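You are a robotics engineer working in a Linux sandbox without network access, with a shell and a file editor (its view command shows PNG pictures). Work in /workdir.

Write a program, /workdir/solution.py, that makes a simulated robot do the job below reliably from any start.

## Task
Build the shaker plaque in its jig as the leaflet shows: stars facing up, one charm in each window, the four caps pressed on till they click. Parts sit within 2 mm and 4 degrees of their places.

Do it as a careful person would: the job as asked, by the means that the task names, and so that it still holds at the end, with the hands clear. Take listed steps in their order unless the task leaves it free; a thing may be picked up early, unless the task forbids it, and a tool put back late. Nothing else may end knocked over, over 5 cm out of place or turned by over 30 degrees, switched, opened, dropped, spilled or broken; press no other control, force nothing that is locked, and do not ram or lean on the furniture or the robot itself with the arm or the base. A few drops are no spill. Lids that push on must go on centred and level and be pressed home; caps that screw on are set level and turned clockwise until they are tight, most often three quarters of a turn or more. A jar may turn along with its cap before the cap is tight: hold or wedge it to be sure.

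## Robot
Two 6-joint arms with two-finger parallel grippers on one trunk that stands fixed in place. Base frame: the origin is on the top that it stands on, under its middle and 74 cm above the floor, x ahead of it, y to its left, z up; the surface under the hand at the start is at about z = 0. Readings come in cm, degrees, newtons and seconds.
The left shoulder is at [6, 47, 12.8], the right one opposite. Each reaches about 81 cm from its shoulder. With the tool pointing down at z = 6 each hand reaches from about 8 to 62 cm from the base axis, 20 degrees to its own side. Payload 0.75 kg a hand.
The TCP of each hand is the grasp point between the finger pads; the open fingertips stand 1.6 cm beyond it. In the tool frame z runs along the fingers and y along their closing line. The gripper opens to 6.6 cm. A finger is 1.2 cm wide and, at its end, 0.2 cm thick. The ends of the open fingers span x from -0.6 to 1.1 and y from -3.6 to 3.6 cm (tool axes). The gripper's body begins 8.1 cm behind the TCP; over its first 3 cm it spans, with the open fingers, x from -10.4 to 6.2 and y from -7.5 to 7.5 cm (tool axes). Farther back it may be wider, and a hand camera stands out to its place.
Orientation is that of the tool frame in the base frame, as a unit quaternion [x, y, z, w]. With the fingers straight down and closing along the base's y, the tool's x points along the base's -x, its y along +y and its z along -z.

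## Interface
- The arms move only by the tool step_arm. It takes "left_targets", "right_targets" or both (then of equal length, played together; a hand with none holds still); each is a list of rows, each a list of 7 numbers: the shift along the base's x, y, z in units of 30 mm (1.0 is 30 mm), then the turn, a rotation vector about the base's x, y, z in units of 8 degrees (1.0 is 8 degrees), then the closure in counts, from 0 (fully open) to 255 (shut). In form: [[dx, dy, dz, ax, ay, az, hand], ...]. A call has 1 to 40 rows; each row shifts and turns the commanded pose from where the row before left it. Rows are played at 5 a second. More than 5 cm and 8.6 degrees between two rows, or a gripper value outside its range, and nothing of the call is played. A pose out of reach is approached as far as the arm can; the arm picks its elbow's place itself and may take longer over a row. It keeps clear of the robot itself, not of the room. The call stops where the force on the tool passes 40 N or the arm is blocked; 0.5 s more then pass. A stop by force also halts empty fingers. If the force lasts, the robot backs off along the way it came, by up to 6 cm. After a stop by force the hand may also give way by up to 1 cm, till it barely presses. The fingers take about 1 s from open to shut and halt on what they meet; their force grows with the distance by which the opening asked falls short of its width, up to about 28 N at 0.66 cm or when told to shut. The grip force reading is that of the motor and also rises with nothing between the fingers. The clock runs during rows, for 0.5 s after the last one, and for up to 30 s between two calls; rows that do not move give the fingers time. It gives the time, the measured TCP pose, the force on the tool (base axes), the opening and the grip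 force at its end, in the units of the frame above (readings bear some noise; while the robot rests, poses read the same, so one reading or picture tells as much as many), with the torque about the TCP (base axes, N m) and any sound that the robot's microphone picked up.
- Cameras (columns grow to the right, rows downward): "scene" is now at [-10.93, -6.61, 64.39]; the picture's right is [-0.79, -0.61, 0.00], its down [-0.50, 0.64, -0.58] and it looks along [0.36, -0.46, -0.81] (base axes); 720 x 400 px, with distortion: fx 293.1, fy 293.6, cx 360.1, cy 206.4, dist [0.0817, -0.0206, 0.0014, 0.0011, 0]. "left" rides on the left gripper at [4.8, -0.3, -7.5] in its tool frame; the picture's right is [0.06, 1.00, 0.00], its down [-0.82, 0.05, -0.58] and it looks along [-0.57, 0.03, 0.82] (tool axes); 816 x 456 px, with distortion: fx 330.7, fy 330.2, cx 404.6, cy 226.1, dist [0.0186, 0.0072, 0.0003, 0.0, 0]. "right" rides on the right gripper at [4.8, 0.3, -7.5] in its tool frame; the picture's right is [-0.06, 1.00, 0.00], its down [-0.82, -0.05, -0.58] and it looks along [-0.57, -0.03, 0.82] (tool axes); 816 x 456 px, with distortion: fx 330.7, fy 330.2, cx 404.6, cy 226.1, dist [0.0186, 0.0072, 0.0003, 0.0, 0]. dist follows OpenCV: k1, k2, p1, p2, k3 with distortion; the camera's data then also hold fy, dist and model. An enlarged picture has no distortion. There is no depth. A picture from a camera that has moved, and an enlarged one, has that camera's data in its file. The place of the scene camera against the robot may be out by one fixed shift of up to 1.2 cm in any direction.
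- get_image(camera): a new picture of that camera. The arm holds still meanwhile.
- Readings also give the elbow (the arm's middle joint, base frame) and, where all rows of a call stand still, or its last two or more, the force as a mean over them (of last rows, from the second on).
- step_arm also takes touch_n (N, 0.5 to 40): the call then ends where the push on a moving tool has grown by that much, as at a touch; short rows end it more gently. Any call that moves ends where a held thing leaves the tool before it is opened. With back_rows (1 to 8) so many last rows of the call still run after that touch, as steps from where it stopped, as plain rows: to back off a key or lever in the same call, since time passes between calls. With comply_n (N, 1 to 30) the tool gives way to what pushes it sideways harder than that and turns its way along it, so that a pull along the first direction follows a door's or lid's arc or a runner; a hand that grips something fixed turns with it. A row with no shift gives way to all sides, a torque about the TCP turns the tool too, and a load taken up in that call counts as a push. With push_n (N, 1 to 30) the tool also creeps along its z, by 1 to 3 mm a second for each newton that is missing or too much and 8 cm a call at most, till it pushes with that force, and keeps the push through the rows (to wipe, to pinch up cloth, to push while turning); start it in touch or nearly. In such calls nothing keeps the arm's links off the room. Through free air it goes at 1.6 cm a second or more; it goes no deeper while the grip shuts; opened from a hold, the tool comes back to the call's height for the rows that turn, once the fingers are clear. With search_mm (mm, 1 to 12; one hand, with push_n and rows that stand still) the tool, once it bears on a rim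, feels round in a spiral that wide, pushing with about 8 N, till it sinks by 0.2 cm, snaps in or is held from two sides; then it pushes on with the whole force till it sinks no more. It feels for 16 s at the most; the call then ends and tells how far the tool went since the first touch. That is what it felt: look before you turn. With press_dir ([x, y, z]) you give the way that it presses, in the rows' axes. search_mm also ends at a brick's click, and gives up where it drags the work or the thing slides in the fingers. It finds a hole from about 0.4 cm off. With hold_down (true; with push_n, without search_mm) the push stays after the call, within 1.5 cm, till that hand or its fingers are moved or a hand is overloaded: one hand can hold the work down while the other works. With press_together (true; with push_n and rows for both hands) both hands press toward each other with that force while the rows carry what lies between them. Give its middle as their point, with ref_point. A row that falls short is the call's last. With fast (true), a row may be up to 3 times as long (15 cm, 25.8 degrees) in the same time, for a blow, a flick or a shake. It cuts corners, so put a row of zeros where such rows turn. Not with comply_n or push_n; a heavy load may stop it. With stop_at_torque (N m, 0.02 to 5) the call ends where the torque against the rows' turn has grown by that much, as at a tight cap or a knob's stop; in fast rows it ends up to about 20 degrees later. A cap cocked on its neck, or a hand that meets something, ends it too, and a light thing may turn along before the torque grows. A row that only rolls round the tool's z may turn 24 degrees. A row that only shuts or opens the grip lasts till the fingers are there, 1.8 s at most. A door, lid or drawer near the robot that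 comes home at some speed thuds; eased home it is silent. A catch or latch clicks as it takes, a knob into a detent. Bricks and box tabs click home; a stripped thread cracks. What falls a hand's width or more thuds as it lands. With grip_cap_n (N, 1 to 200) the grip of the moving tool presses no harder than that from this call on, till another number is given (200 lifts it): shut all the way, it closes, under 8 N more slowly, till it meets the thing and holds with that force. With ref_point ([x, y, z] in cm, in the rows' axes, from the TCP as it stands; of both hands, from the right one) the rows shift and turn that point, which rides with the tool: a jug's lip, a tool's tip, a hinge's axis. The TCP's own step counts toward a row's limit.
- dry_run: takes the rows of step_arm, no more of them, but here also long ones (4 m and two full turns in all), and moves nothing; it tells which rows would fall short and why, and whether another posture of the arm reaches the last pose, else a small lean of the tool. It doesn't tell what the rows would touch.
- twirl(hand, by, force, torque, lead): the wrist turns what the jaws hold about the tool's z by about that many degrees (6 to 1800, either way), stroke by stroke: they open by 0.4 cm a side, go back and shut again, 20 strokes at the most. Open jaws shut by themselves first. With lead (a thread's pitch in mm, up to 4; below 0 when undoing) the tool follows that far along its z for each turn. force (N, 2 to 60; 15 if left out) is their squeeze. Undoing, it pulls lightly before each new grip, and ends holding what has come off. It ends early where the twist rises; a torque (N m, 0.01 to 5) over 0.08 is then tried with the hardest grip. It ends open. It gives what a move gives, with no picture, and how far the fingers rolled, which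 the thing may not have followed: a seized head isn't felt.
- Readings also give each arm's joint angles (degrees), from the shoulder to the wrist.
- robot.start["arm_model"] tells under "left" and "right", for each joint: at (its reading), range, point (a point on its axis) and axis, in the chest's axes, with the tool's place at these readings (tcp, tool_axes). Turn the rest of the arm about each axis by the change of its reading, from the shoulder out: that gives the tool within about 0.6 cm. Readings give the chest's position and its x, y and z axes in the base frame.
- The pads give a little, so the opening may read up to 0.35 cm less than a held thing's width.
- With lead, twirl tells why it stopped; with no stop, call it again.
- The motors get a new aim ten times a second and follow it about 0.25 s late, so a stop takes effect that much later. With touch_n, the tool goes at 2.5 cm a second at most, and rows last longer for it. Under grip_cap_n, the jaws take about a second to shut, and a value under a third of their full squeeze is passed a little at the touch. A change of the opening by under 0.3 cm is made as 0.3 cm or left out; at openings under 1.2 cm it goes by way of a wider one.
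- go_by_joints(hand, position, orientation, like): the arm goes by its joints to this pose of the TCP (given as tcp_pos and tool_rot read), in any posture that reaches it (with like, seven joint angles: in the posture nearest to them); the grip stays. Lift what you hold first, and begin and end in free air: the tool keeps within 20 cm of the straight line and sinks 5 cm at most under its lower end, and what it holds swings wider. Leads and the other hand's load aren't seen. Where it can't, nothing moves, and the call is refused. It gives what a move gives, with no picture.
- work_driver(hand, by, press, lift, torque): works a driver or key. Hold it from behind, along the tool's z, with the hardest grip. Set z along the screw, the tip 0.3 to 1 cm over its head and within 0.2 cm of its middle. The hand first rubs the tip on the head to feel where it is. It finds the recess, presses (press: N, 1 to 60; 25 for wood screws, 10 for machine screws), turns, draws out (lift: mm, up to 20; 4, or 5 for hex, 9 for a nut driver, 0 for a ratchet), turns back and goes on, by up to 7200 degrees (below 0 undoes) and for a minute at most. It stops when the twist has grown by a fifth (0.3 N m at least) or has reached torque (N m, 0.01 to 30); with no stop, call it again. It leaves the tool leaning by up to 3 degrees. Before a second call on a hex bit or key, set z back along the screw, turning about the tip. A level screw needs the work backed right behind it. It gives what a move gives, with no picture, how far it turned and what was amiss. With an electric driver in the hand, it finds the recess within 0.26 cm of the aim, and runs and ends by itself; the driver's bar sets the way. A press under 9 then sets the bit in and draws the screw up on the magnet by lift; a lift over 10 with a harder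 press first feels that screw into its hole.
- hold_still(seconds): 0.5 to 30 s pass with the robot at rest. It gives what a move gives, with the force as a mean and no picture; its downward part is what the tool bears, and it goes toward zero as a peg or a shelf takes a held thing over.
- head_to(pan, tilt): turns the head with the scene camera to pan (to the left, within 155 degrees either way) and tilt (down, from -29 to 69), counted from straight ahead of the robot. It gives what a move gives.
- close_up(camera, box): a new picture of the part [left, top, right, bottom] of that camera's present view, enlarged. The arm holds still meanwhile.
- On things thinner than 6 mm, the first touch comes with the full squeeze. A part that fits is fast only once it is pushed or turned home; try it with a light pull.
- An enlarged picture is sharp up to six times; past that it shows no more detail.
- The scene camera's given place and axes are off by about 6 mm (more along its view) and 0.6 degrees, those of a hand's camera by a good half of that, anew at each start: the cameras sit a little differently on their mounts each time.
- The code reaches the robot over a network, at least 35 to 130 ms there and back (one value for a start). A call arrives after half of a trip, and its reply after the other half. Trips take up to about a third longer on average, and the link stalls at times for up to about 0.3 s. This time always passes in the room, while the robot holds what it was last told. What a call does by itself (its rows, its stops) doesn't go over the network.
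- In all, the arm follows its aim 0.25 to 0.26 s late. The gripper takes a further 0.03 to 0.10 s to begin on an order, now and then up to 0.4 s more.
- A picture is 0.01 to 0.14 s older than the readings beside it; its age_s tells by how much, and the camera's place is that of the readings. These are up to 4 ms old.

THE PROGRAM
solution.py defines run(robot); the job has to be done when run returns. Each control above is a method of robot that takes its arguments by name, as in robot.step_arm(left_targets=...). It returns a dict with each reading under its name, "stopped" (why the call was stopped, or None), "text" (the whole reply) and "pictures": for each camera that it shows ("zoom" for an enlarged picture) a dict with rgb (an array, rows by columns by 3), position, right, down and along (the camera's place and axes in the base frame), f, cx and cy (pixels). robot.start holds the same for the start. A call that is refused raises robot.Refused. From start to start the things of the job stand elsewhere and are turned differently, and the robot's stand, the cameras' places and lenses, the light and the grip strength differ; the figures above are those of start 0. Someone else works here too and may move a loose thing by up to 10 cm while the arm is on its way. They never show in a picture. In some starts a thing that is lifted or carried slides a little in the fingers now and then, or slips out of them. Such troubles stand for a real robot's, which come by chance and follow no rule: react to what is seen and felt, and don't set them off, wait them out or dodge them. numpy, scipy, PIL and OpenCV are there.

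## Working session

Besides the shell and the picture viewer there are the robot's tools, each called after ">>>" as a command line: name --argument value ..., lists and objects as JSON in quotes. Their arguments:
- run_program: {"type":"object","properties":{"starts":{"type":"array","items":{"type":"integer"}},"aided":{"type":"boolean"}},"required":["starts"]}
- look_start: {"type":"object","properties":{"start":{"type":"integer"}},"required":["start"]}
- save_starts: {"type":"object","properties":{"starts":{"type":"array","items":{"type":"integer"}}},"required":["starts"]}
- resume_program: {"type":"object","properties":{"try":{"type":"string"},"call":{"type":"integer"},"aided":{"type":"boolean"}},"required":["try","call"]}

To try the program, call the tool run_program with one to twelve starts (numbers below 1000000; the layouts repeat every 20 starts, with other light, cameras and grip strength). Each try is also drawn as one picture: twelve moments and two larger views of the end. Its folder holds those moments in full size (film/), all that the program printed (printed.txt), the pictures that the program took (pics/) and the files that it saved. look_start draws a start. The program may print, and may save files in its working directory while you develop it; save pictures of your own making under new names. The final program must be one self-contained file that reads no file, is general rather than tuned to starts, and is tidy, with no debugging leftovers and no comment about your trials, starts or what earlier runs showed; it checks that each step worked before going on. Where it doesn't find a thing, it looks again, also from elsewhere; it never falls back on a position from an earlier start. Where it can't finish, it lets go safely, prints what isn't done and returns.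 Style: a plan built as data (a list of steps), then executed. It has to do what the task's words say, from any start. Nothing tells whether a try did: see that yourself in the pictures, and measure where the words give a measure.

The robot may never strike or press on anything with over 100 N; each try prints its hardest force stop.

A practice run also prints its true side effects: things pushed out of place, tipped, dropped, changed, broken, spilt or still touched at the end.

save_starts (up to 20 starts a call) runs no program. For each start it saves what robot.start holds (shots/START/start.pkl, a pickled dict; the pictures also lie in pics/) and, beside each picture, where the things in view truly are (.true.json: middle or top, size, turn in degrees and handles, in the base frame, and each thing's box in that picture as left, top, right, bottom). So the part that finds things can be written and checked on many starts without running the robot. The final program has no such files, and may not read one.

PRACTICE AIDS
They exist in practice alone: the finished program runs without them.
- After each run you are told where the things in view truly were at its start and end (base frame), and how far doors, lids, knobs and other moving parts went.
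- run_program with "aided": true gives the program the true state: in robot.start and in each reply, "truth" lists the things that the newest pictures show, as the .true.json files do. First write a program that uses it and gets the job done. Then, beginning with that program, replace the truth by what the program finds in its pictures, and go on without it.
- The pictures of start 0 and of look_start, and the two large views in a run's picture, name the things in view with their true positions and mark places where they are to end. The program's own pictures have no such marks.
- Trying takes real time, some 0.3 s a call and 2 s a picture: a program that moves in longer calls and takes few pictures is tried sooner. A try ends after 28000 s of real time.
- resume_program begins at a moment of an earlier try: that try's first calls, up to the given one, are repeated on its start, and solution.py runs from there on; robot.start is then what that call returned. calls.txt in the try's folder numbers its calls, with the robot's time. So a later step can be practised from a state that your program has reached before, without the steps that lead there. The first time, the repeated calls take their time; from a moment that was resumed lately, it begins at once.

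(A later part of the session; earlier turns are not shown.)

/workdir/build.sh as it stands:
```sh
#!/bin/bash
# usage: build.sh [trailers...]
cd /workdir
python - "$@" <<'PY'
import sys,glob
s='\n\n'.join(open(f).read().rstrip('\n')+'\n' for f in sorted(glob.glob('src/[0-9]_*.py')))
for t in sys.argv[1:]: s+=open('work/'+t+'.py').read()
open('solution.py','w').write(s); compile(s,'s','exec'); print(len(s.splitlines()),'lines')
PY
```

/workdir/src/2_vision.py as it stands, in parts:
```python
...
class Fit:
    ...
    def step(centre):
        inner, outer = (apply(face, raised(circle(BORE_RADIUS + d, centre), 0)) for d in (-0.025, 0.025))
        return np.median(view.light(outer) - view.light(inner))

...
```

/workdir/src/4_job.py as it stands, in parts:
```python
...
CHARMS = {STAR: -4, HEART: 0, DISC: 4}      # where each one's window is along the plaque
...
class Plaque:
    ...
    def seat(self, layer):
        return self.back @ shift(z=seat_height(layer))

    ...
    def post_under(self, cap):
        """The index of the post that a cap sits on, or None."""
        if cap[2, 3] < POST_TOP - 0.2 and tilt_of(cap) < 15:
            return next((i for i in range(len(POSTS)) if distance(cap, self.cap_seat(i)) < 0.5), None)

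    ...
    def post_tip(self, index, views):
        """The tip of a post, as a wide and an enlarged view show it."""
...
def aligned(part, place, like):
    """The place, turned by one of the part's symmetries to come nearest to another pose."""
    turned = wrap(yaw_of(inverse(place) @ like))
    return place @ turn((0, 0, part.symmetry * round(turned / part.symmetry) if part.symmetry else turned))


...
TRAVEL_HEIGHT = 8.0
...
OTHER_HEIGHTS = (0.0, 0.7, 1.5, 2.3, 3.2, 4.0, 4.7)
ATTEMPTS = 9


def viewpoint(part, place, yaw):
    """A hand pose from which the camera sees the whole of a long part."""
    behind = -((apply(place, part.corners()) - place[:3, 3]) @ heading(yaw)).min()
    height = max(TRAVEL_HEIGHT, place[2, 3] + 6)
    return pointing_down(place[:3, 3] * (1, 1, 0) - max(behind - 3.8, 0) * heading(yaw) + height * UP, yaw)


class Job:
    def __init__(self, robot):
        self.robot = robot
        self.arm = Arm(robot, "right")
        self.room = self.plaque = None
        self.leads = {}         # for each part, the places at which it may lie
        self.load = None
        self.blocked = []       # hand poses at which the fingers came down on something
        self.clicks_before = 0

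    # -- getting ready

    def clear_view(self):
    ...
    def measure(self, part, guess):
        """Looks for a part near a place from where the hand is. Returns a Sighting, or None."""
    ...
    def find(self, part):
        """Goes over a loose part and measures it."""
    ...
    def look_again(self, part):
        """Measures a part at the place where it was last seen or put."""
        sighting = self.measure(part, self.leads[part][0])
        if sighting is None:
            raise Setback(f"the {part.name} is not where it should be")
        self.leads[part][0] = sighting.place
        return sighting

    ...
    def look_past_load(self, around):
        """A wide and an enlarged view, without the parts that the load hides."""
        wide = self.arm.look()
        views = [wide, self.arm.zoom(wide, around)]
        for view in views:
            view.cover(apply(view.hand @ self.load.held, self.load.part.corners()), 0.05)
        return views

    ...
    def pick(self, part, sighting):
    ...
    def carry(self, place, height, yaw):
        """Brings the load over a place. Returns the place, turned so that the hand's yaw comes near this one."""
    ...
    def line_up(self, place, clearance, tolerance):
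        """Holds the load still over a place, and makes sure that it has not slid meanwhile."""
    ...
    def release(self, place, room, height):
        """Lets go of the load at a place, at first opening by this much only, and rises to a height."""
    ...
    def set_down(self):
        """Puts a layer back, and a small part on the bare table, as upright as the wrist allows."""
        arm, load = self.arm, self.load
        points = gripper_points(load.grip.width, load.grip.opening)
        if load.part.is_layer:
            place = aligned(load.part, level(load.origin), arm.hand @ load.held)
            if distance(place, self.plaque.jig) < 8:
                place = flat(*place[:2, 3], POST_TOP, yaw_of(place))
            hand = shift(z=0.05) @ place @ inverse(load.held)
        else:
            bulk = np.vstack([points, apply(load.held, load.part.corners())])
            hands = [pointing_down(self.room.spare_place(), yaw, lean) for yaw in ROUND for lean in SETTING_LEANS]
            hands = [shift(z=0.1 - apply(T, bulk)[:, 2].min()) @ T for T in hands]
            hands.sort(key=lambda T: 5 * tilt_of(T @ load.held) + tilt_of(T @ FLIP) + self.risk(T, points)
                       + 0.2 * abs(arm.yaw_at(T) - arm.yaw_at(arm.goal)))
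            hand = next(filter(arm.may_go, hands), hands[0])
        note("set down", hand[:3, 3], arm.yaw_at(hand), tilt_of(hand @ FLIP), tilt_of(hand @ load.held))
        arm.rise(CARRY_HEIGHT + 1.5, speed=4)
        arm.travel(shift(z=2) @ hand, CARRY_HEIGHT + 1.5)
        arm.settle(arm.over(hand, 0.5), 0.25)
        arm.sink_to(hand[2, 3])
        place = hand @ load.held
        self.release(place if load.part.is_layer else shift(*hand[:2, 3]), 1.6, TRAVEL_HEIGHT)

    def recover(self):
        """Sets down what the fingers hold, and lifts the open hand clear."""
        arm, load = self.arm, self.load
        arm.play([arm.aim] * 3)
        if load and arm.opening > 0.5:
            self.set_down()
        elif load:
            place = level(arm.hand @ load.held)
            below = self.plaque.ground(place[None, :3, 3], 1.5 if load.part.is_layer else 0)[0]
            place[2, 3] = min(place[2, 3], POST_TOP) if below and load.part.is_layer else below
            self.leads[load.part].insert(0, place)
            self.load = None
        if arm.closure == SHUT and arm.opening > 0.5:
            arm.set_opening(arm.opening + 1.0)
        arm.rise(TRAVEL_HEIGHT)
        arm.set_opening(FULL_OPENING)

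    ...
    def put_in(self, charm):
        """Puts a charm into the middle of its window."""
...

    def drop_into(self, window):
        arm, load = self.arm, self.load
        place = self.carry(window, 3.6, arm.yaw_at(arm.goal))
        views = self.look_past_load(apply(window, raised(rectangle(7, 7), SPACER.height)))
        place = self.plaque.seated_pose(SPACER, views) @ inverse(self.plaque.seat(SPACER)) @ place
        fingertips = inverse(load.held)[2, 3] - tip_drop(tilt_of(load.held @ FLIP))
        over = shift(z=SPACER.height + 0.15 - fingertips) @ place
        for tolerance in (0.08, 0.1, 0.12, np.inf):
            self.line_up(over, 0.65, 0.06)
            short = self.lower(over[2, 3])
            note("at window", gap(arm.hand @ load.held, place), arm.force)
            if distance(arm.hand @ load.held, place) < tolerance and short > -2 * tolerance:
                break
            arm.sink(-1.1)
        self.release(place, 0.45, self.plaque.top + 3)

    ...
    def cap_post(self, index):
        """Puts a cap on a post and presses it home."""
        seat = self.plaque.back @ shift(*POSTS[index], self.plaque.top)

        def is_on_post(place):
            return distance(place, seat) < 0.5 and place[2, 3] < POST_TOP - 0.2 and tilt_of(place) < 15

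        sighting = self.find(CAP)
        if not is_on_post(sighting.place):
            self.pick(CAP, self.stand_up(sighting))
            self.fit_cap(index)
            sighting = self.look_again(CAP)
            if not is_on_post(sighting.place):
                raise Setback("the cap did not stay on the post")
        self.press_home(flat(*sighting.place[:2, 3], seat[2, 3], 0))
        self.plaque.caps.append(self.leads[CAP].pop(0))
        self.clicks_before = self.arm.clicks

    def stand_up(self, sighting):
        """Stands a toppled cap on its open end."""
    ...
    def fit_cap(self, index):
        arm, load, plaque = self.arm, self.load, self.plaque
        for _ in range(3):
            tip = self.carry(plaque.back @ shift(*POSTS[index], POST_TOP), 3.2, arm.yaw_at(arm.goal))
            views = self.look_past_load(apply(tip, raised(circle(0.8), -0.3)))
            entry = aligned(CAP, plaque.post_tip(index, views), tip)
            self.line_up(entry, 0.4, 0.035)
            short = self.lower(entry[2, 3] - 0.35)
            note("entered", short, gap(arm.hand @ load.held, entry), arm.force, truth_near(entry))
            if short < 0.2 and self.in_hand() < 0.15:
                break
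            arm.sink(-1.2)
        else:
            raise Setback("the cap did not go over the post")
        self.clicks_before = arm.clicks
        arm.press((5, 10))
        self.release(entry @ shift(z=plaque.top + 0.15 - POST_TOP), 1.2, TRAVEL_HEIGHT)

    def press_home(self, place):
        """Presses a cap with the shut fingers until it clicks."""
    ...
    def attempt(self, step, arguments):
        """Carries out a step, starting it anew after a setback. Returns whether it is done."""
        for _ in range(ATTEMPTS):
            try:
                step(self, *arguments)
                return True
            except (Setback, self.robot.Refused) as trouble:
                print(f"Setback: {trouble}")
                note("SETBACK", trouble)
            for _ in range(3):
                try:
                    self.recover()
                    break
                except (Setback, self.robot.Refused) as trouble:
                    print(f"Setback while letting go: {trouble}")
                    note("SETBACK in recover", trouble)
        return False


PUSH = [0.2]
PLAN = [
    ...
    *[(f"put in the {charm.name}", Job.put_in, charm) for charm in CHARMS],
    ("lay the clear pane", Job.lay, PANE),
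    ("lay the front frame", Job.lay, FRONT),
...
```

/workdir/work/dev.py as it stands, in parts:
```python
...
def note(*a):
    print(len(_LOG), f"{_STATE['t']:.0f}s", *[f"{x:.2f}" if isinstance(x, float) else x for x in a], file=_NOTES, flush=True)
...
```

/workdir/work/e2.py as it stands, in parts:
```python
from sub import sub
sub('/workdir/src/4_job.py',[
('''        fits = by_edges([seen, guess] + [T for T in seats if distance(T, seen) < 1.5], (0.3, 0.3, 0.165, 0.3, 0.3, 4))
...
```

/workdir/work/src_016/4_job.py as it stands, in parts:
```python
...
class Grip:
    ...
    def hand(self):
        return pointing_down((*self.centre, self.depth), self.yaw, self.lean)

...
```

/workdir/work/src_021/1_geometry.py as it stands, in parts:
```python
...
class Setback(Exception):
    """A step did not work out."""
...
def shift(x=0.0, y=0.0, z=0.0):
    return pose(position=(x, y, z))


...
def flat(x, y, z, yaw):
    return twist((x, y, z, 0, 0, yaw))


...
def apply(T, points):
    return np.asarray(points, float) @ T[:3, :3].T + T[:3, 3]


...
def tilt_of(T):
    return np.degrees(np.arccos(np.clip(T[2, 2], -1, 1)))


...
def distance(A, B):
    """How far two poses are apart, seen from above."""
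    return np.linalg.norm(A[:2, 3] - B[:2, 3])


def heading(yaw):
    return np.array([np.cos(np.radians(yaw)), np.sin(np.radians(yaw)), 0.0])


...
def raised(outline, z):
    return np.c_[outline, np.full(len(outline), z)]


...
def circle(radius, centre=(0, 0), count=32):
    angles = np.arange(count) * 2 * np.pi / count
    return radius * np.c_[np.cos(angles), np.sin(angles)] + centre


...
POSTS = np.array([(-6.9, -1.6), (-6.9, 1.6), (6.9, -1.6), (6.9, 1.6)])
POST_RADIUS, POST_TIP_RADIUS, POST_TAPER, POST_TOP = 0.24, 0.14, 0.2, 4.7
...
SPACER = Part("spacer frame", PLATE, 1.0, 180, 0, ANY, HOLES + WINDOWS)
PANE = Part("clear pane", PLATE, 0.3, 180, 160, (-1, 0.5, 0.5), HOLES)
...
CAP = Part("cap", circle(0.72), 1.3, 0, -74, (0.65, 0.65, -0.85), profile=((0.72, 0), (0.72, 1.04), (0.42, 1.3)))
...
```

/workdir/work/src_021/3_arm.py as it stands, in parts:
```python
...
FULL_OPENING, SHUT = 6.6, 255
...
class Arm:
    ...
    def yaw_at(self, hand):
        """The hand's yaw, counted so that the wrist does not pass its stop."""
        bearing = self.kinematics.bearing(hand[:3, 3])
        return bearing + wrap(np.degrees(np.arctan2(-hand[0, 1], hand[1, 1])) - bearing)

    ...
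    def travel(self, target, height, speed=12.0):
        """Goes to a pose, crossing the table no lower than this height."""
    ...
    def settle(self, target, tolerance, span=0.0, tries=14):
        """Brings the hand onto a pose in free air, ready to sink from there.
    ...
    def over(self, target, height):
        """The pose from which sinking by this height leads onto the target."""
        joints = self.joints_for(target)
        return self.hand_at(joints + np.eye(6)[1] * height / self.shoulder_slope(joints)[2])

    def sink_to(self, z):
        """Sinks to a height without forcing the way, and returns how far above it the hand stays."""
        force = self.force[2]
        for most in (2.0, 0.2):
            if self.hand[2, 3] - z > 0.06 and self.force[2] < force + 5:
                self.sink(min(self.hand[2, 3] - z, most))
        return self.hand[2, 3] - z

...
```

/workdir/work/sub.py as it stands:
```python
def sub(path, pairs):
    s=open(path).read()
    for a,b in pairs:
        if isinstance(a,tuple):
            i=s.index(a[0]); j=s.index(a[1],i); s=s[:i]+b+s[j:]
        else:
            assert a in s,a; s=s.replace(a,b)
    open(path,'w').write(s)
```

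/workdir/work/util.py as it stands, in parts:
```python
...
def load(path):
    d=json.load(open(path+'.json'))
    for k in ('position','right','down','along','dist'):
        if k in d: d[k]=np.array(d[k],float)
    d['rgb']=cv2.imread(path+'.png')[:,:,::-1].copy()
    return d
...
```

```bash
cd /workdir/work && cat > e3.py <<'EOF'
from sub import sub
sub('/workdir/src/4_job.py',[
('''ATTEMPTS = 9
''','''CAP_AIMS = ((-0.07, 0), (-0.17, 0), (-0.08, 0.1), (-0.08, -0.1), (0.04, 0))    # along and across the arm
ATTEMPTS = 12
'''),
('''        self.clicks_before = 0

    # -- getting ready''','''        self.clicks_before = 0
        self.upset = False      # a step broke off, and the hand is not yet empty and clear

    # -- getting ready'''),
('''        arm.settle(arm.over(hand, 0.5), 0.25)
        arm.sink_to(hand[2, 3])
        place = hand @ load.held
        self.release(place if load.part.is_layer else shift(*hand[:2, 3]), 1.6, TRAVEL_HEIGHT)
''','''        try:
            arm.settle(arm.over(hand, 0.5), 0.25)
            arm.sink_to(hand[2, 3])
        finally:
            self.release(hand @ load.held if load.part.is_layer else shift(*hand[:2, 3]), 1.6, TRAVEL_HEIGHT)
'''),
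('''        if load and arm.opening > 0.5:
            self.set_down()''','''        if load and arm.opening > 0.7:
            self.set_down()'''),
('''        if arm.closure == SHUT and arm.opening > 0.5:''','''        if arm.closure == SHUT and arm.opening > 0.1:'''),
(('''        seat = self.plaque.back @ shift(*POSTS[index], self.plaque.top)''','''        self.clicks_before = self.arm.clicks

    def stand_up'''),
'''        plaque = self.plaque
        sighting = self.find(CAP)
        if plaque.post_under(sighting.place) != index:
            self.pick(CAP, self.stand_up(sighting))
            self.fit_cap(index)
            sighting = self.look_again(CAP)
            if plaque.post_under(sighting.place) != index:
                raise Setback("the cap did not stay on the post")
        self.press_home(flat(*sighting.place[:2, 3], plaque.top, 0))
        plaque.caps.append(self.leads[CAP].pop(0))
'''),
('''        for _ in range(3):
            tip = self.carry(plaque.back @ shift(*POSTS[index], POST_TOP), 3.2, arm.yaw_at(arm.goal))
            views = self.look_past_load(apply(tip, raised(circle(0.8), -0.3)))
            entry = aligned(CAP, plaque.post_tip(index, views), tip)
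            self.line_up(entry, 0.4, 0.035)
''','''        for along, across in CAP_AIMS:
            tip = self.carry(plaque.back @ shift(*POSTS[index], POST_TOP), 3.2, arm.yaw_at(arm.goal))
            views = self.look_past_load(apply(tip, raised(circle(0.8), -0.3)))
            entry = aligned(CAP, plaque.post_tip(index, views), tip)
            bearing = arm.kinematics.bearing(entry[:3, 3])
            self.line_up(shift(*along * heading(bearing) + across * heading(bearing + 90)) @ entry, 0.4, 0.035)
'''),
(('''        for _ in range(ATTEMPTS):''','''PUSH = [0.2]'''),
'''        for _ in range(ATTEMPTS):
            try:
                if self.upset:
                    self.recover()
                self.upset = False
                step(self, *arguments)
                return True
            except (Setback, self.robot.Refused) as trouble:
                print(f"Setback: {trouble}")
                note("SETBACK", trouble)
                self.upset = True
        return False


'''),
('''    def drop_into(self, window):''','''    def check_charms(self):
        """Makes sure that all charms still lie in their windows before these are covered."""
        for charm in CHARMS:
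            self.arm.travel(viewpoint(SPACER, self.plaque.seat(SPACER), 90), TRAVEL_HEIGHT)
            window = self.plaque.seat(SPACER) @ shift(CHARMS[charm])
            sighting = self.measure(charm, self.leads[charm][0])
            if sighting is None or distance(sighting.place, window) > 0.3 or tilt_of(sighting.place) > 8:
                self.put_in(charm)

    def drop_into(self, window):'''),
('''    ("lay the clear pane", Job.lay, PANE),''','''    ("check the charms", Job.check_charms),
    ("lay the clear pane", Job.lay, PANE),'''),
])
EOF
python e3.py && cd .. && ./build.sh dev inject && sed -n '/def cap_post/,/def stand_up/p' src/4_job.py
```

```text
1887 lines
    def cap_post(self, index):
        """Puts a cap on a post and presses it home."""
        plaque = self.plaque
        sighting = self.find(CAP)
        if plaque.post_under(sighting.place) != index:
            self.pick(CAP, self.stand_up(sighting))
            self.fit_cap(index)
            sighting = self.look_again(CAP)
            if plaque.post_under(sighting.place) != index:
                raise Setback("the cap did not stay on the post")
        self.press_home(flat(*sighting.place[:2, 3], plaque.top, 0))
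        plaque.caps.append(self.leads[CAP].pop(0))
        self.clicks_before = self.arm.clicks

    def stand_up(self, sighting):
```

>>> run_program --starts '[41,42,44,47,48,49,50,51,53,55,56,59]' --aided true

```text
start 41: the program ran to its end; ended at 787 s after 502 calls; force stops 0; side effects: none; picture: runs/023_start41/film.png
truly, at the start (base frame, cm): starry backing board middle [38.0, -23.6, 1.6], turned -89.0 degrees; thick spacer frame middle [20.9, -43.8, 1.9], turned -90.0 degrees; clear pane middle [29.5, -43.6, 1.6], turned -97.0 degrees; teal front frame middle [38.2, -43.3, 1.6], turned -88.0 degrees; yellow star charm middle [45.4, -2.7, 0.5], turned 159.0 degrees; red heart charm middle [18.8, -3.2, 0.5], turned -54.0 degrees; pink disc charm middle [43.7, -8.6, 0.5], turned -138.0 degrees; brass press cap middle [35.6, -7.2, 0.7], turned -50.0 degrees; brass press cap middle [30.7, -2.9, 0.7], turned -56.0 degrees; brass press cap middle [39.5, -13.2, 0.7], turned 105.0 degrees; brass press cap middle [4.2, -19.8, 0.7], turned 99.0 degrees; keeper bar middle [38.9, 49.7, 0.5], turned -90.0 degrees; orange dotty washi roll middle [29.9, 44.3, 0.8], turned 127.0 degrees; teal dotty washi roll middle [29.9, 52.2, 0.8], turned -122.0 degrees; plaque back middle [27.9, -23.2, 2.8], turned -90.0 degrees; washi stand leaflet middle [58.3, 29.8, 13.3], turned -90.0 degrees
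truly, at the end (base frame, cm): starry backing board middle [27.9, -23.2, 2.2], turned -90.0 degrees; thick spacer frame middle [27.9, -23.2, 2.8], turned -90.0 degrees; clear pane middle [27.9, -23.2, 3.5], turned -90.0 degrees; teal front frame middle [27.9, -23.2, 3.8], turned -90.0 degrees; yellow star charm middle [27.8, -19.4, 2.8], turned 126.0 degrees; red heart charm middle [27.9, -23.2, 2.8], turned -90.0 degrees; pink disc charm middle [27.8, -27.3, 2.8], turned -139.0 degrees; brass press cap middle [29.4, -16.4, 4.7], turned -50.0 degrees; brass press cap middle [26.2, -30.2, 4.7], turned -55.0 degrees; brass press cap middle [26.2, -16.4, 4.7], turned 105.0 degrees; brass press cap middle [29.4, -30.2, 4.7], turned 98.0 degrees; keeper bar middle [38.9, 49.7, 0.5], turned -90.0 degrees; orange dotty washi roll middle [29.9, 44.3, 0.8], turned 127.0 degrees; teal dotty washi roll middle [29.9, 52.2, 0.8], turned -122.0 degrees; washi stand leaflet middle [58.3, 29.8, 13.3], turned -90.0 degrees; green dotty washi roll middle [21.9, 44.3, 0.8], turned -159.0 degrees
Setback: the star charm is not where it should be
The plaque is built.

start 42: the program ran to its end; ended at 1458 s after 761 calls; force stops 0; side effects: none; picture: runs/023_start42/film.png
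truly, at the start (base frame, cm): starry backing board middle [38.9, -23.2, 1.6], turned -90.0 degrees; thick spacer frame middle [20.9, -43.8, 1.9], turned -90.0 degrees; clear pane middle [29.9, -43.7, 1.6], turned -90.0 degrees; teal front frame middle [38.9, -43.8, 1.6], turned -90.0 degrees; yellow star charm middle [10.7, -24.3, 0.5], turned 39.0 degrees; red heart charm middle [10.6, -7.3, 0.5], turned -80.0 degrees; pink disc charm middle [3.1, -17.3, 0.5], turned -138.0 degrees; brass press cap middle [11.8, -18.6, 0.7], turned 8.0 degrees; brass press cap middle [41.0, -0.4, 0.7], turned -76.0 degrees; brass press cap middle [35.1, -9.9, 0.7], turned -35.0 degrees; brass press cap middle [20.6, -22.0, 0.7], turned -6.0 degrees; shaker plaque leaflet middle [54.9, -39.4, 13.3], turned -85.0 degrees; keeper bar middle [38.9, 49.7, 0.5], turned -90.0 degrees; orange dotty washi roll middle [29.9, 44.3, 0.8], turned 127.0 degrees; teal dotty washi roll middle [29.9, 52.2, 0.8], turned -122.0 degrees; washi stand leaflet middle [58.3, 29.8, 13.3], turned -90.0 degrees
truly, at the end (base frame, cm): starry backing board middle [28.0, -23.2, 2.2], turned -90.0 degrees; thick spacer frame middle [30.8, -24.1, 3.3], turned -61.0 degrees; clear pane middle [29.3, -22.7, 3.3], turned -67.0 degrees; teal front frame middle [38.9, -43.8, 1.6], turned -90.0 degrees; yellow star charm middle [35.9, -18.3, 0.5], turned 179.0 degrees; red heart charm middle [36.0, -23.2, 0.5], turned -89.0 degrees; pink disc charm middle [33.1, -27.1, 0.5], turned -126.0 degrees; brass press cap middle [11.8, -18.6, 0.7], turned 8.0 degrees; brass press cap middle [41.0, -0.4, 0.7], turned -76.0 degrees; brass press cap middle [35.1, -9.9, 0.7], turned -35.0 degrees; brass press cap middle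 [20.6, -22.0, 0.7], turned -6.0 degrees; keeper bar middle [38.9, 49.7, 0.5], turned -90.0 degrees; orange dotty washi roll middle [29.9, 44.3, 0.8], turned 127.0 degrees; teal dotty washi roll middle [29.9, 52.2, 0.8], turned -122.0 degrees; washi stand leaflet middle [58.3, 29.8, 13.3], turned -90.0 degrees; green dotty washi roll middle [21.9, 44.3, 0.8], turned -159.0 degrees
Setback: the arm stopped: stopped in row 14 (right hand): the held thing left the tool; the commanded pose is now the measured one
Setback: the clear pane did not slide down the posts
Setback: something is in the way of the hand
Setback: something is in the way of the hand
Setback: something is in the way of the hand
Setback: something is in the way of the hand
Setback: the clear pane is nowhere to be seen within reach
Setback: the fingers did not take hold of the clear pane
Setback: the clear pane is nowhere to be seen within reach
Setback: the clear pane is nowhere to be seen within reach
Setback: the clear pane is nowhere to be seen within reach
Setback: the clear pane is nowhere to be seen within reach
Not done: lay the clear pane; lay the front frame; press on cap 1; press on cap 2; press on cap 3; press on cap 4.

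start 44: the program ran to its end; ended at 779 s after 488 calls; force stops 0; side effects: none; picture: runs/023_start44/film.png
truly, at the start (base frame, cm): starry backing board middle [38.9, -23.2, 1.6], turned -90.0 degrees; thick spacer frame middle [20.9, -43.8, 1.9], turned -90.0 degrees; clear pane middle [29.0, -43.2, 1.6], turned -90.0 degrees; teal front frame middle [38.9, -43.8, 1.6], turned -90.0 degrees; yellow star charm middle [19.0, -19.3, 0.5], turned 57.0 degrees; red heart charm middle [30.0, -9.3, 0.5], turned -120.0 degrees; pink disc charm middle [41.4, -2.8, 0.5], turned 47.0 degrees; brass press cap middle [32.5, -1.8, 0.7], turned 172.0 degrees; brass press cap middle [37.4, -9.3, 0.7], turned 152.0 degrees; brass press cap middle [21.0, -13.7, 0.7], turned -74.0 degrees; brass press cap middle [14.7, -34.9, 0.7], turned -104.0 degrees; keeper bar middle [38.9, 49.7, 0.5], turned -90.0 degrees; orange dotty washi roll middle [29.9, 44.3, 0.8], turned 127.0 degrees; teal dotty washi roll middle [29.9, 52.2, 0.8], turned -122.0 degrees; green dotty washi roll middle [21.9, 44.3, 0.8], turned -159.0 degrees; washi stand leaflet middle [58.3, 29.8, 13.3], turned -90.0 degrees
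truly, at the end (base frame, cm): starry backing board middle [27.9, -23.3, 2.2], turned -90.0 degrees; thick spacer frame middle [27.9, -23.3, 2.8], turned -90.0 degrees; clear pane middle [27.8, -23.2, 3.5], turned -90.0 degrees; teal front frame middle [27.8, -23.2, 3.8], turned -90.0 degrees; yellow star charm middle [27.7, -19.2, 2.8], turned 54.0 degrees; red heart charm middle [27.8, -23.2, 2.8], turned -90.0 degrees; pink disc charm middle [27.8, -27.3, 2.8], turned 48.0 degrees; brass press cap middle [29.4, -30.2, 4.7], turned 170.0 degrees; brass press cap middle [29.4, -16.4, 4.7], turned 150.0 degrees; brass press cap middle [26.2, -16.4, 4.7], turned -75.0 degrees; brass press cap middle [26.2, -30.2, 4.7], turned -104.0 degrees; keeper bar middle [38.9, 49.7, 0.5], turned -90.0 degrees; orange dotty washi roll middle [29.9, 44.3, 0.8], turned 127.0 degrees; teal dotty washi roll middle [29.9, 52.2, 0.8], turned -122.0 degrees; green dotty washi roll middle [21.9, 44.3, 0.8], turned -159.0 degrees; washi stand leaflet middle [58.3, 29.8, 13.3], turned -90.0 degrees
The plaque is built.

start 47: the program ran to its end; ended at 922 s after 584 calls; force stops 0; side effects: none; picture: runs/023_start47/film.png
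truly, at the start (base frame, cm): starry backing board middle [38.9, -23.2, 1.6], turned -90.0 degrees; thick spacer frame middle [20.9, -43.8, 1.9], turned -90.0 degrees; clear pane middle [30.2, -43.5, 1.6], turned -90.0 degrees; teal front frame middle [39.6, -44.4, 1.6], turned -87.0 degrees; yellow star charm middle [12.8, -27.4, 0.5], turned -128.0 degrees; red heart charm middle [28.7, -9.0, 0.5], turned -65.0 degrees; pink disc charm middle [13.4, -32.7, 0.5], turned 116.0 degrees; brass press cap middle [38.2, -9.3, 0.7], turned -78.0 degrees; brass press cap middle [34.7, -4.7, 0.7], turned 126.0 degrees; brass press cap middle [14.7, -11.5, 0.7], turned 155.0 degrees; brass press cap middle [39.2, -1.1, 0.7], turned -166.0 degrees; keeper bar middle [38.9, 49.7, 0.5], turned -90.0 degrees; orange dotty washi roll middle [29.9, 44.3, 0.8], turned 127.0 degrees; teal dotty washi roll middle [29.9, 52.2, 0.8], turned -122.0 degrees; plaque back middle [27.9, -23.2, 2.8], turned -90.0 degrees; washi stand leaflet middle [58.3, 29.8, 13.3], turned -90.0 degrees
truly, at the end (base frame, cm): starry backing board middle [27.9, -23.2, 2.2], turned -90.0 degrees; thick spacer frame middle [27.9, -23.2, 2.8], turned -90.0 degrees; clear pane middle [27.8, -23.3, 3.5], turned -90.0 degrees; teal front frame middle [27.8, -23.2, 3.8], turned -90.0 degrees; yellow star charm middle [27.9, -19.3, 2.8], turned -161.0 degrees; red heart charm middle [28.0, -23.2, 2.8], turned -90.0 degrees; pink disc charm middle [27.9, -27.2, 2.8], turned 116.0 degrees; brass press cap middle [26.2, -16.4, 4.7], turned -77.0 degrees; brass press cap middle [29.4, -16.4, 4.7], turned 126.0 degrees; brass press cap middle [26.3, -30.2, 4.7], turned 155.0 degrees; brass press cap middle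 [29.5, -30.2, 4.7], turned -166.0 degrees; keeper bar middle [38.9, 49.7, 0.5], turned -90.0 degrees; orange dotty washi roll middle [29.9, 44.3, 0.8], turned 127.0 degrees; teal dotty washi roll middle [29.9, 52.2, 0.8], turned -122.0 degrees; washi stand leaflet middle [58.3, 29.8, 13.3], turned -90.0 degrees; green dotty washi roll middle [21.9, 44.3, 0.8], turned -159.0 degrees
Setback: the arm stopped: stopped in row 5 (right hand): the held thing left the tool; the commanded pose is now the measured one
Setback: the heart charm is not where it should be
Setback: the arm stopped: stopped in row 8 (right hand): the held thing left the tool; the commanded pose is now the measured one
Setback: the arm stopped: stopped in row 7 (right hand): the held thing left the tool; the commanded pose is now the measured one
Setback: the arm stopped: stopped in row 1 (right hand): the held thing left the tool; the commanded pose is now the measured one
The plaque is built.

start 48: the program ran to its end; ended at 776 s after 480 calls; force stops 0; side effects: none; picture: runs/023_start48/film.png
truly, at the start (base frame, cm): starry backing board middle [43.9, -23.2, 1.6], turned -90.0 degrees; thick spacer frame middle [25.9, -43.7, 1.9], turned -90.0 degrees; clear pane middle [34.3, -44.2, 1.6], turned -89.0 degrees; teal front frame middle [44.2, -44.0, 1.6], turned -91.0 degrees; yellow star charm middle [31.5, -4.9, 0.5], turned 49.0 degrees; red heart charm middle [21.9, -2.4, 0.5], turned -126.0 degrees; pink disc charm middle [16.3, -14.6, 0.5], turned 22.0 degrees; brass press cap middle [46.9, 0.4, 0.7], turned -98.0 degrees; brass press cap middle [40.8, -6.8, 0.7], turned 7.0 degrees; brass press cap middle [23.1, -28.2, 0.7], turned -41.0 degrees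; brass press cap middle [32.8, 0.6, 0.7], turned -67.0 degrees; red dotty washi roll middle [26.9, 7.3, 0.8], turned 90.0 degrees; yellow dotty washi roll middle [34.9, 7.3, 0.8], turned 164.0 degrees; pink dotty washi roll middle [26.9, 15.3, 0.8], turned -11.0 degrees; blue dotty washi roll middle [34.9, 15.3, 0.8], turned -85.0 degrees; thumb nut middle [43.9, 10.8, 0.7], turned 90.0 degrees
truly, at the end (base frame, cm): starry backing board middle [32.9, -23.3, 2.2], turned -90.0 degrees; thick spacer frame middle [32.9, -23.3, 2.8], turned -90.0 degrees; clear pane middle [32.9, -23.2, 3.5], turned -90.0 degrees; teal front frame middle [32.9, -23.2, 3.8], turned -90.0 degrees; yellow star charm middle [32.8, -19.2, 2.8], turned 55.0 degrees; red heart charm middle [32.8, -23.4, 2.8], turned -90.0 degrees; pink disc charm middle [32.8, -27.3, 2.8], turned 22.0 degrees; brass press cap middle [34.5, -30.2, 4.7], turned -101.0 degrees; brass press cap middle [34.4, -16.4, 4.7], turned 8.0 degrees; brass press cap middle [31.2, -16.4, 4.7], turned -40.0 degrees; brass press cap middle [31.3, -30.2, 4.7], turned -67.0 degrees; plaque back middle [32.8, -23.3, 2.8], turned -90.0 degrees; washi stand leaflet middle [63.3, 29.8, 13.3], turned -90.0 degrees; shaker plaque leaflet middle [61.2, -32.9, 13.3], turned -88.0 degrees; keeper bar middle [43.9, 49.8, 0.5], turned -90.0 degrees
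The plaque is built.

start 49: the program ran to its end; ended at 827 s after 506 calls; force stops 0; side effects: none; picture: runs/023_start49/film.png
truly, at the start (base frame, cm): starry backing board middle [38.9, -23.2, 1.6], turned -90.0 degrees; thick spacer frame middle [20.9, -43.8, 1.9], turned -90.0 degrees; clear pane middle [30.7, -43.5, 1.6], turned -89.0 degrees; teal front frame middle [38.9, -43.8, 1.6], turned -90.0 degrees; yellow star charm middle [36.4, -8.0, 0.5], turned 59.0 degrees; red heart charm middle [24.5, 0.0, 0.5], turned -92.0 degrees; pink disc charm middle [32.8, -2.7, 0.5], turned 29.0 degrees; brass press cap middle [13.1, -8.1, 0.7], turned -56.0 degrees; brass press cap middle [17.5, -21.4, 0.7], turned -127.0 degrees; brass press cap middle [23.9, -9.7, 0.7], turned -64.0 degrees; brass press cap middle [31.9, -7.5, 0.7], turned -20.0 degrees; keeper bar middle [38.9, 49.7, 0.5], turned -90.0 degrees; orange dotty washi roll middle [29.9, 44.3, 0.8], turned 127.0 degrees; washi stand leaflet middle [58.3, 29.8, 13.3], turned -90.0 degrees; iron stand base middle [28.9, 29.7, 5.1], turned -90.0 degrees; wooden spindle middle [39.9, 20.8, 3.7], turned 90.0 degrees
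truly, at the end (base frame, cm): starry backing board middle [27.9, -23.3, 2.2], turned -90.0 degrees; thick spacer frame middle [27.9, -23.3, 2.8], turned -90.0 degrees; clear pane middle [27.8, -23.3, 3.5], turned -90.0 degrees; teal front frame middle [27.9, -23.3, 3.8], turned -90.0 degrees; yellow star charm middle [27.8, -19.2, 2.8], turned 55.0 degrees; red heart charm middle [27.9, -23.2, 2.8], turned -90.0 degrees; pink disc charm middle [27.9, -27.3, 2.8], turned 29.0 degrees; brass press cap middle [29.4, -30.2, 4.7], turned -57.0 degrees; brass press cap middle [26.2, -16.4, 4.7], turned -126.0 degrees; brass press cap middle [26.2, -30.2, 4.7], turned -72.0 degrees; brass press cap middle [29.4, -16.4, 4.7], turned -18.0 degrees; keeper bar middle [38.9, 49.7, 0.5], turned -90.0 degrees; orange dotty washi roll middle [29.9, 44.3, 0.8], turned 127.0 degrees; teal dotty washi roll middle [29.9, 52.2, 0.8], turned -122.0 degrees; green dotty washi roll middle [21.9, 44.3, 0.8], turned -159.0 degrees; washi stand leaflet middle [58.3, 29.8, 13.3], turned -90.0 degrees
The plaque is built.

start 50: the program ran to its end; ended at 774 s after 486 calls; force stops 0; side effects: none; picture: runs/023_start50/film.png
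truly, at the start (base frame, cm): starry backing board middle [38.9, -23.2, 1.6], turned -90.0 degrees; thick spacer frame middle [20.9, -43.8, 1.9], turned -90.0 degrees; clear pane middle [30.6, -43.1, 1.6], turned -85.0 degrees; teal front frame middle [37.9, -43.6, 1.6], turned -91.0 degrees; yellow star charm middle [15.7, -30.7, 0.5], turned 87.0 degrees; red heart charm middle [30.4, -8.4, 0.5], turned -114.0 degrees; pink disc charm middle [33.7, -3.0, 0.5], turned 3.0 degrees; brass press cap middle [16.7, 6.8, 0.7], turned -8.0 degrees; brass press cap middle [24.0, -4.9, 0.7], turned 110.0 degrees; brass press cap middle [17.3, -23.4, 0.7], turned -54.0 degrees; brass press cap middle [19.8, -12.8, 0.7], turned 13.0 degrees; keeper bar middle [38.9, 49.7, 0.5], turned -90.0 degrees; orange dotty washi roll middle [29.9, 44.3, 0.8], turned 127.0 degrees; teal dotty washi roll middle [29.9, 52.2, 0.8], turned -122.0 degrees; washi stand leaflet middle [58.3, 29.8, 13.3], turned -90.0 degrees; green dotty washi roll middle [21.9, 44.3, 0.8], turned -159.0 degrees
truly, at the end (base frame, cm): starry backing board middle [27.8, -23.4, 2.2], turned -90.0 degrees; thick spacer frame middle [27.8, -23.4, 2.8], turned -90.0 degrees; clear pane middle [27.9, -23.2, 3.5], turned -90.0 degrees; teal front frame middle [27.9, -23.2, 3.8], turned -90.0 degrees; yellow star charm middle [27.9, -19.3, 2.8], turned 54.0 degrees; red heart charm middle [27.8, -23.4, 2.8], turned -90.0 degrees; pink disc charm middle [27.8, -27.4, 2.8], turned 4.0 degrees; brass press cap middle [29.4, -30.2, 4.7], turned -8.0 degrees; brass press cap middle [26.2, -30.2, 4.7], turned 106.0 degrees; brass press cap middle [26.2, -16.4, 4.7], turned -52.0 degrees; brass press cap middle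 [29.4, -16.4, 4.7], turned 13.0 degrees; keeper bar middle [38.9, 49.7, 0.5], turned -90.0 degrees; orange dotty washi roll middle [29.9, 44.3, 0.8], turned 127.0 degrees; teal dotty washi roll middle [29.9, 52.2, 0.8], turned -122.0 degrees; washi stand leaflet middle [58.3, 29.8, 13.3], turned -90.0 degrees; green dotty washi roll middle [21.9, 44.3, 0.8], turned -159.0 degrees
The plaque is built.

start 51: the program ran to its end; ended at 756 s after 488 calls; force stops 0; side effects: none; picture: runs/023_start51/film.png
truly, at the start (base frame, cm): starry backing board middle [38.7, -23.6, 1.6], turned -98.0 degrees; thick spacer frame middle [20.9, -43.7, 1.9], turned -90.0 degrees; clear pane middle [29.5, -43.3, 1.6], turned -85.0 degrees; teal front frame middle [39.6, -44.6, 1.6], turned -89.0 degrees; yellow star charm middle [28.6, 1.2, 0.5], turned 176.0 degrees; red heart charm middle [18.2, -5.7, 0.5], turned -74.0 degrees; pink disc charm middle [7.3, -31.4, 0.5], turned 94.0 degrees; brass press cap middle [45.3, -21.9, 0.7], turned -153.0 degrees; brass press cap middle [14.1, -4.4, 0.7], turned -72.0 degrees; brass press cap middle [43.5, -9.3, 0.7], turned 120.0 degrees; brass press cap middle [20.1, -16.8, 0.7], turned -57.0 degrees; keeper bar middle [38.9, 49.8, 0.5], turned -90.0 degrees; orange dotty washi roll middle [29.9, 44.3, 0.8], turned 127.0 degrees; teal dotty washi roll middle [29.9, 52.3, 0.8], turned -122.0 degrees; green dotty washi roll middle [21.9, 44.3, 0.8], turned -159.0 degrees; washi stand leaflet middle [58.3, 29.8, 13.3], turned -90.0 degrees
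truly, at the end (base frame, cm): starry backing board middle [27.9, -23.2, 2.2], turned -90.0 degrees; thick spacer frame middle [27.8, -23.2, 2.8], turned -90.0 degrees; clear pane middle [27.9, -23.2, 3.5], turned -90.0 degrees; teal front frame middle [27.9, -23.2, 3.8], turned -90.0 degrees; yellow star charm middle [27.9, -19.3, 2.8], turned -163.0 degrees; red heart charm middle [27.8, -23.3, 2.8], turned -90.0 degrees; pink disc charm middle [27.9, -27.2, 2.8], turned 94.0 degrees; brass press cap middle [26.2, -16.4, 4.7], turned -153.0 degrees; brass press cap middle [29.5, -30.2, 4.7], turned -73.0 degrees; brass press cap middle [26.3, -30.2, 4.7], turned 120.0 degrees; brass press cap middle [29.4, -16.4, 4.7], turned -57.0 degrees; keeper bar middle [38.9, 49.8, 0.5], turned -90.0 degrees; orange dotty washi roll middle [29.9, 44.3, 0.8], turned 127.0 degrees; teal dotty washi roll middle [29.9, 52.3, 0.8], turned -122.0 degrees; green dotty washi roll middle [21.9, 44.3, 0.8], turned -159.0 degrees; washi stand leaflet middle [58.3, 29.8, 13.3], turned -90.0 degrees
Setback: the clear pane does not lie flat
The plaque is built.

start 53: the program ran to its end; ended at 795 s after 506 calls; force stops 0; side effects: none; picture: runs/023_start53/film.png
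truly, at the start (base frame, cm): starry backing board middle [38.6, -22.7, 1.6], turned -90.0 degrees; thick spacer frame middle [20.9, -43.7, 1.9], turned -90.0 degrees; clear pane middle [29.4, -44.4, 1.6], turned -87.0 degrees; teal front frame middle [38.9, -44.2, 1.6], turned -90.0 degrees; yellow star charm middle [24.3, 1.5, 0.5], turned -22.0 degrees; red heart charm middle [19.1, -3.0, 0.5], turned -106.0 degrees; pink disc charm middle [16.6, -15.8, 0.5], turned -89.0 degrees; brass press cap middle [37.1, -33.3, 0.7], turned 19.0 degrees; brass press cap middle [19.8, -25.5, 0.7], turned 140.0 degrees; brass press cap middle [18.1, 1.7, 0.7], turned 7.0 degrees; brass press cap middle [33.5, -4.4, 0.7], turned -43.0 degrees; keeper bar middle [38.9, 49.8, 0.5], turned -90.0 degrees; orange dotty washi roll middle [29.9, 44.3, 0.8], turned 127.0 degrees; teal dotty washi roll middle [29.9, 52.3, 0.8], turned -122.0 degrees; washi stand leaflet middle [58.3, 29.8, 13.3], turned -90.0 degrees; plaque back middle [27.9, -23.2, 2.8], turned -90.0 degrees
truly, at the end (base frame, cm): starry backing board middle [27.9, -23.2, 2.2], turned -90.0 degrees; thick spacer frame middle [27.9, -23.3, 2.8], turned -90.0 degrees; clear pane middle [27.9, -23.2, 3.5], turned -90.0 degrees; teal front frame middle [27.9, -23.2, 3.8], turned -90.0 degrees; yellow star charm middle [27.8, -19.2, 2.8], turned -18.0 degrees; red heart charm middle [28.0, -23.2, 2.8], turned -90.0 degrees; pink disc charm middle [27.9, -27.3, 2.8], turned -89.0 degrees; brass press cap middle [26.2, -16.4, 4.7], turned 18.0 degrees; brass press cap middle [29.4, -16.4, 4.7], turned 139.0 degrees; brass press cap middle [29.5, -30.2, 4.7], turned 6.0 degrees; brass press cap middle [26.3,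 -30.2, 4.7], turned -43.0 degrees; keeper bar middle [38.9, 49.8, 0.5], turned -90.0 degrees; orange dotty washi roll middle [29.9, 44.3, 0.8], turned 127.0 degrees; washi stand leaflet middle [58.3, 29.8, 13.3], turned -90.0 degrees; green dotty washi roll middle [21.9, 44.3, 0.8], turned -159.0 degrees; iron stand base middle [28.9, 29.8, 5.1], turned -90.0 degrees
The plaque is built.

start 55: the program ran to its end; ended at 729 s after 477 calls; force stops 0; side effects: none; picture: runs/023_start55/film.png
truly, at the start (base frame, cm): starry backing board middle [38.9, -23.2, 1.6], turned -90.0 degrees; thick spacer frame middle [20.9, -43.8, 1.9], turned -90.0 degrees; clear pane middle [30.0, -43.1, 1.6], turned -83.0 degrees; teal front frame middle [38.4, -44.2, 1.6], turned -92.0 degrees; yellow star charm middle [36.4, -1.9, 0.5], turned -44.0 degrees; red heart charm middle [14.9, -14.0, 0.5], turned -111.0 degrees; pink disc charm middle [30.6, -8.8, 0.5], turned 6.0 degrees; brass press cap middle [39.8, -10.1, 0.7], turned 43.0 degrees; brass press cap middle [16.9, -18.7, 0.7], turned 5.0 degrees; brass press cap middle [26.9, -2.5, 0.7], turned -133.0 degrees; brass press cap middle [43.9, -28.2, 0.7], turned 37.0 degrees; keeper bar middle [38.9, 49.7, 0.5], turned -90.0 degrees; orange dotty washi roll middle [29.9, 44.3, 0.8], turned 127.0 degrees; washi stand leaflet middle [58.3, 29.8, 13.3], turned -90.0 degrees; green dotty washi roll middle [21.9, 44.3, 0.8], turned -159.0 degrees; plaque back middle [27.9, -23.2, 2.8], turned -90.0 degrees
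truly, at the end (base frame, cm): starry backing board middle [27.9, -23.3, 2.2], turned -90.0 degrees; thick spacer frame middle [27.9, -23.2, 2.8], turned -90.0 degrees; clear pane middle [27.9, -23.2, 3.5], turned -90.0 degrees; teal front frame middle [27.9, -23.2, 3.8], turned -90.0 degrees; yellow star charm middle [27.9, -19.2, 2.8], turned -17.0 degrees; red heart charm middle [27.9, -23.2, 2.8], turned -90.0 degrees; pink disc charm middle [27.9, -27.3, 2.8], turned 5.0 degrees; brass press cap middle [26.2, -30.2, 4.7], turned 42.0 degrees; brass press cap middle [26.2, -16.4, 4.7], turned 6.0 degrees; brass press cap middle [29.4, -30.2, 4.7], turned -133.0 degrees; brass press cap middle [29.4, -16.4, 4.7], turned 36.0 degrees; keeper bar middle [38.9, 49.7, 0.5], turned -90.0 degrees; orange dotty washi roll middle [29.9, 44.3, 0.8], turned 127.0 degrees; teal dotty washi roll middle [29.9, 52.2, 0.8], turned -122.0 degrees; washi stand leaflet middle [58.3, 29.8, 13.3], turned -90.0 degrees; green dotty washi roll middle [21.9, 44.3, 0.8], turned -159.0 degrees
The plaque is built.

start 56: the program ran to its end; ended at 755 s after 457 calls; force stops 0; side effects: none; picture: runs/023_start56/film.png
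truly, at the start (base frame, cm): starry backing board middle [38.9, -23.2, 1.6], turned -90.0 degrees; thick spacer frame middle [20.9, -43.8, 1.9], turned -90.0 degrees; clear pane middle [29.6, -44.1, 1.6], turned -93.0 degrees; teal front frame middle [38.9, -43.8, 1.6], turned -90.0 degrees; yellow star charm middle [6.6, -17.7, 0.5], turned 141.0 degrees; red heart charm middle [20.5, -13.1, 0.5], turned -84.0 degrees; pink disc charm middle [34.8, -0.6, 0.5], turned -67.0 degrees; brass press cap middle [35.6, -12.0, 0.7], turned -136.0 degrees; brass press cap middle [32.8, -32.1, 0.7], turned 71.0 degrees; brass press cap middle [6.7, -12.6, 0.7], turned 145.0 degrees; brass press cap middle [17.4, -18.5, 0.7], turned 66.0 degrees; keeper bar middle [38.9, 49.7, 0.5], turned -90.0 degrees; orange dotty washi roll middle [29.9, 44.3, 0.8], turned 127.0 degrees; plaque back middle [27.9, -23.2, 2.8], turned -90.0 degrees; washi stand leaflet middle [58.3, 29.8, 13.3], turned -90.0 degrees; iron stand base middle [28.9, 29.7, 5.1], turned -90.0 degrees
truly, at the end (base frame, cm): starry backing board middle [27.9, -23.3, 2.2], turned -90.0 degrees; thick spacer frame middle [27.9, -23.3, 2.8], turned -90.0 degrees; clear pane middle [27.9, -23.2, 3.5], turned -90.0 degrees; teal front frame middle [27.9, -23.2, 3.8], turned -90.0 degrees; yellow star charm middle [27.8, -19.3, 2.8], turned 126.0 degrees; red heart charm middle [27.9, -23.2, 2.8], turned -90.0 degrees; pink disc charm middle [27.9, -27.3, 2.8], turned -68.0 degrees; brass press cap middle [26.2, -16.4, 4.8], turned -136.0 degrees; brass press cap middle [26.2, -30.2, 4.8], turned 71.0 degrees; brass press cap middle [29.4, -30.2, 4.7], turned 144.0 degrees; brass press cap middle [29.4,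 -16.4, 4.7], turned 66.0 degrees; keeper bar middle [38.9, 49.7, 0.5], turned -90.0 degrees; orange dotty washi roll middle [29.9, 44.3, 0.8], turned 127.0 degrees; teal dotty washi roll middle [29.9, 52.2, 0.8], turned -122.0 degrees; washi stand leaflet middle [58.3, 29.8, 13.3], turned -90.0 degrees; green dotty washi roll middle [21.9, 44.3, 0.8], turned -159.0 degrees
The plaque is built.

start 59: the program ran to its end; ended at 820 s after 499 calls; force stops 0; side effects: none; picture: runs/023_start59/film.png
truly, at the start (base frame, cm): starry backing board middle [38.9, -23.2, 1.6], turned -90.0 degrees; thick spacer frame middle [20.9, -43.8, 1.9], turned -90.0 degrees; clear pane middle [29.9, -43.7, 1.6], turned -90.0 degrees; teal front frame middle [38.9, -44.6, 1.6], turned -91.0 degrees; yellow star charm middle [10.5, 1.1, 0.5], turned -145.0 degrees; red heart charm middle [15.5, -3.9, 0.5], turned -63.0 degrees; pink disc charm middle [25.1, -2.4, 0.5], turned 70.0 degrees; brass press cap middle [20.9, -7.2, 0.7], turned -151.0 degrees; brass press cap middle [17.3, -16.7, 0.7], turned 179.0 degrees; brass press cap middle [15.7, -9.8, 0.7], turned 146.0 degrees; brass press cap middle [43.9, -33.3, 0.7], turned 11.0 degrees; keeper bar middle [38.9, 49.7, 0.5], turned -90.0 degrees; orange dotty washi roll middle [29.9, 44.3, 0.8], turned 127.0 degrees; teal dotty washi roll middle [29.9, 52.2, 0.8], turned -122.0 degrees; washi stand leaflet middle [58.3, 29.8, 13.3], turned -90.0 degrees; plaque back middle [27.9, -23.2, 2.8], turned -90.0 degrees
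truly, at the end (base frame, cm): starry backing board middle [27.8, -23.3, 2.2], turned -90.0 degrees; thick spacer frame middle [27.8, -23.3, 2.8], turned -90.0 degrees; clear pane middle [27.9, -23.2, 3.5], turned -90.0 degrees; teal front frame middle [27.9, -23.2, 3.8], turned -90.0 degrees; yellow star charm middle [27.8, -19.4, 2.8], turned -161.0 degrees; red heart charm middle [27.8, -23.2, 2.8], turned -89.0 degrees; pink disc charm middle [27.7, -27.2, 2.8], turned 69.0 degrees; brass press cap middle [26.2, -30.2, 4.7], turned -153.0 degrees; brass press cap middle [29.4, -16.4, 4.7], turned 178.0 degrees; brass press cap middle [29.4, -30.2, 4.7], turned 147.0 degrees; brass press cap middle [26.2, -16.4, 4.7], turned 10.0 degrees; keeper bar middle [38.9, 49.7, 0.5], turned -90.0 degrees; orange dotty washi roll middle [29.9, 44.3, 0.8], turned 127.0 degrees; teal dotty washi roll middle [29.9, 52.2, 0.8], turned -122.0 degrees; washi stand leaflet middle [58.3, 29.8, 13.3], turned -90.0 degrees; green dotty washi roll middle [21.9, 44.3, 0.8], turned -159.0 degrees
The plaque is built.
```

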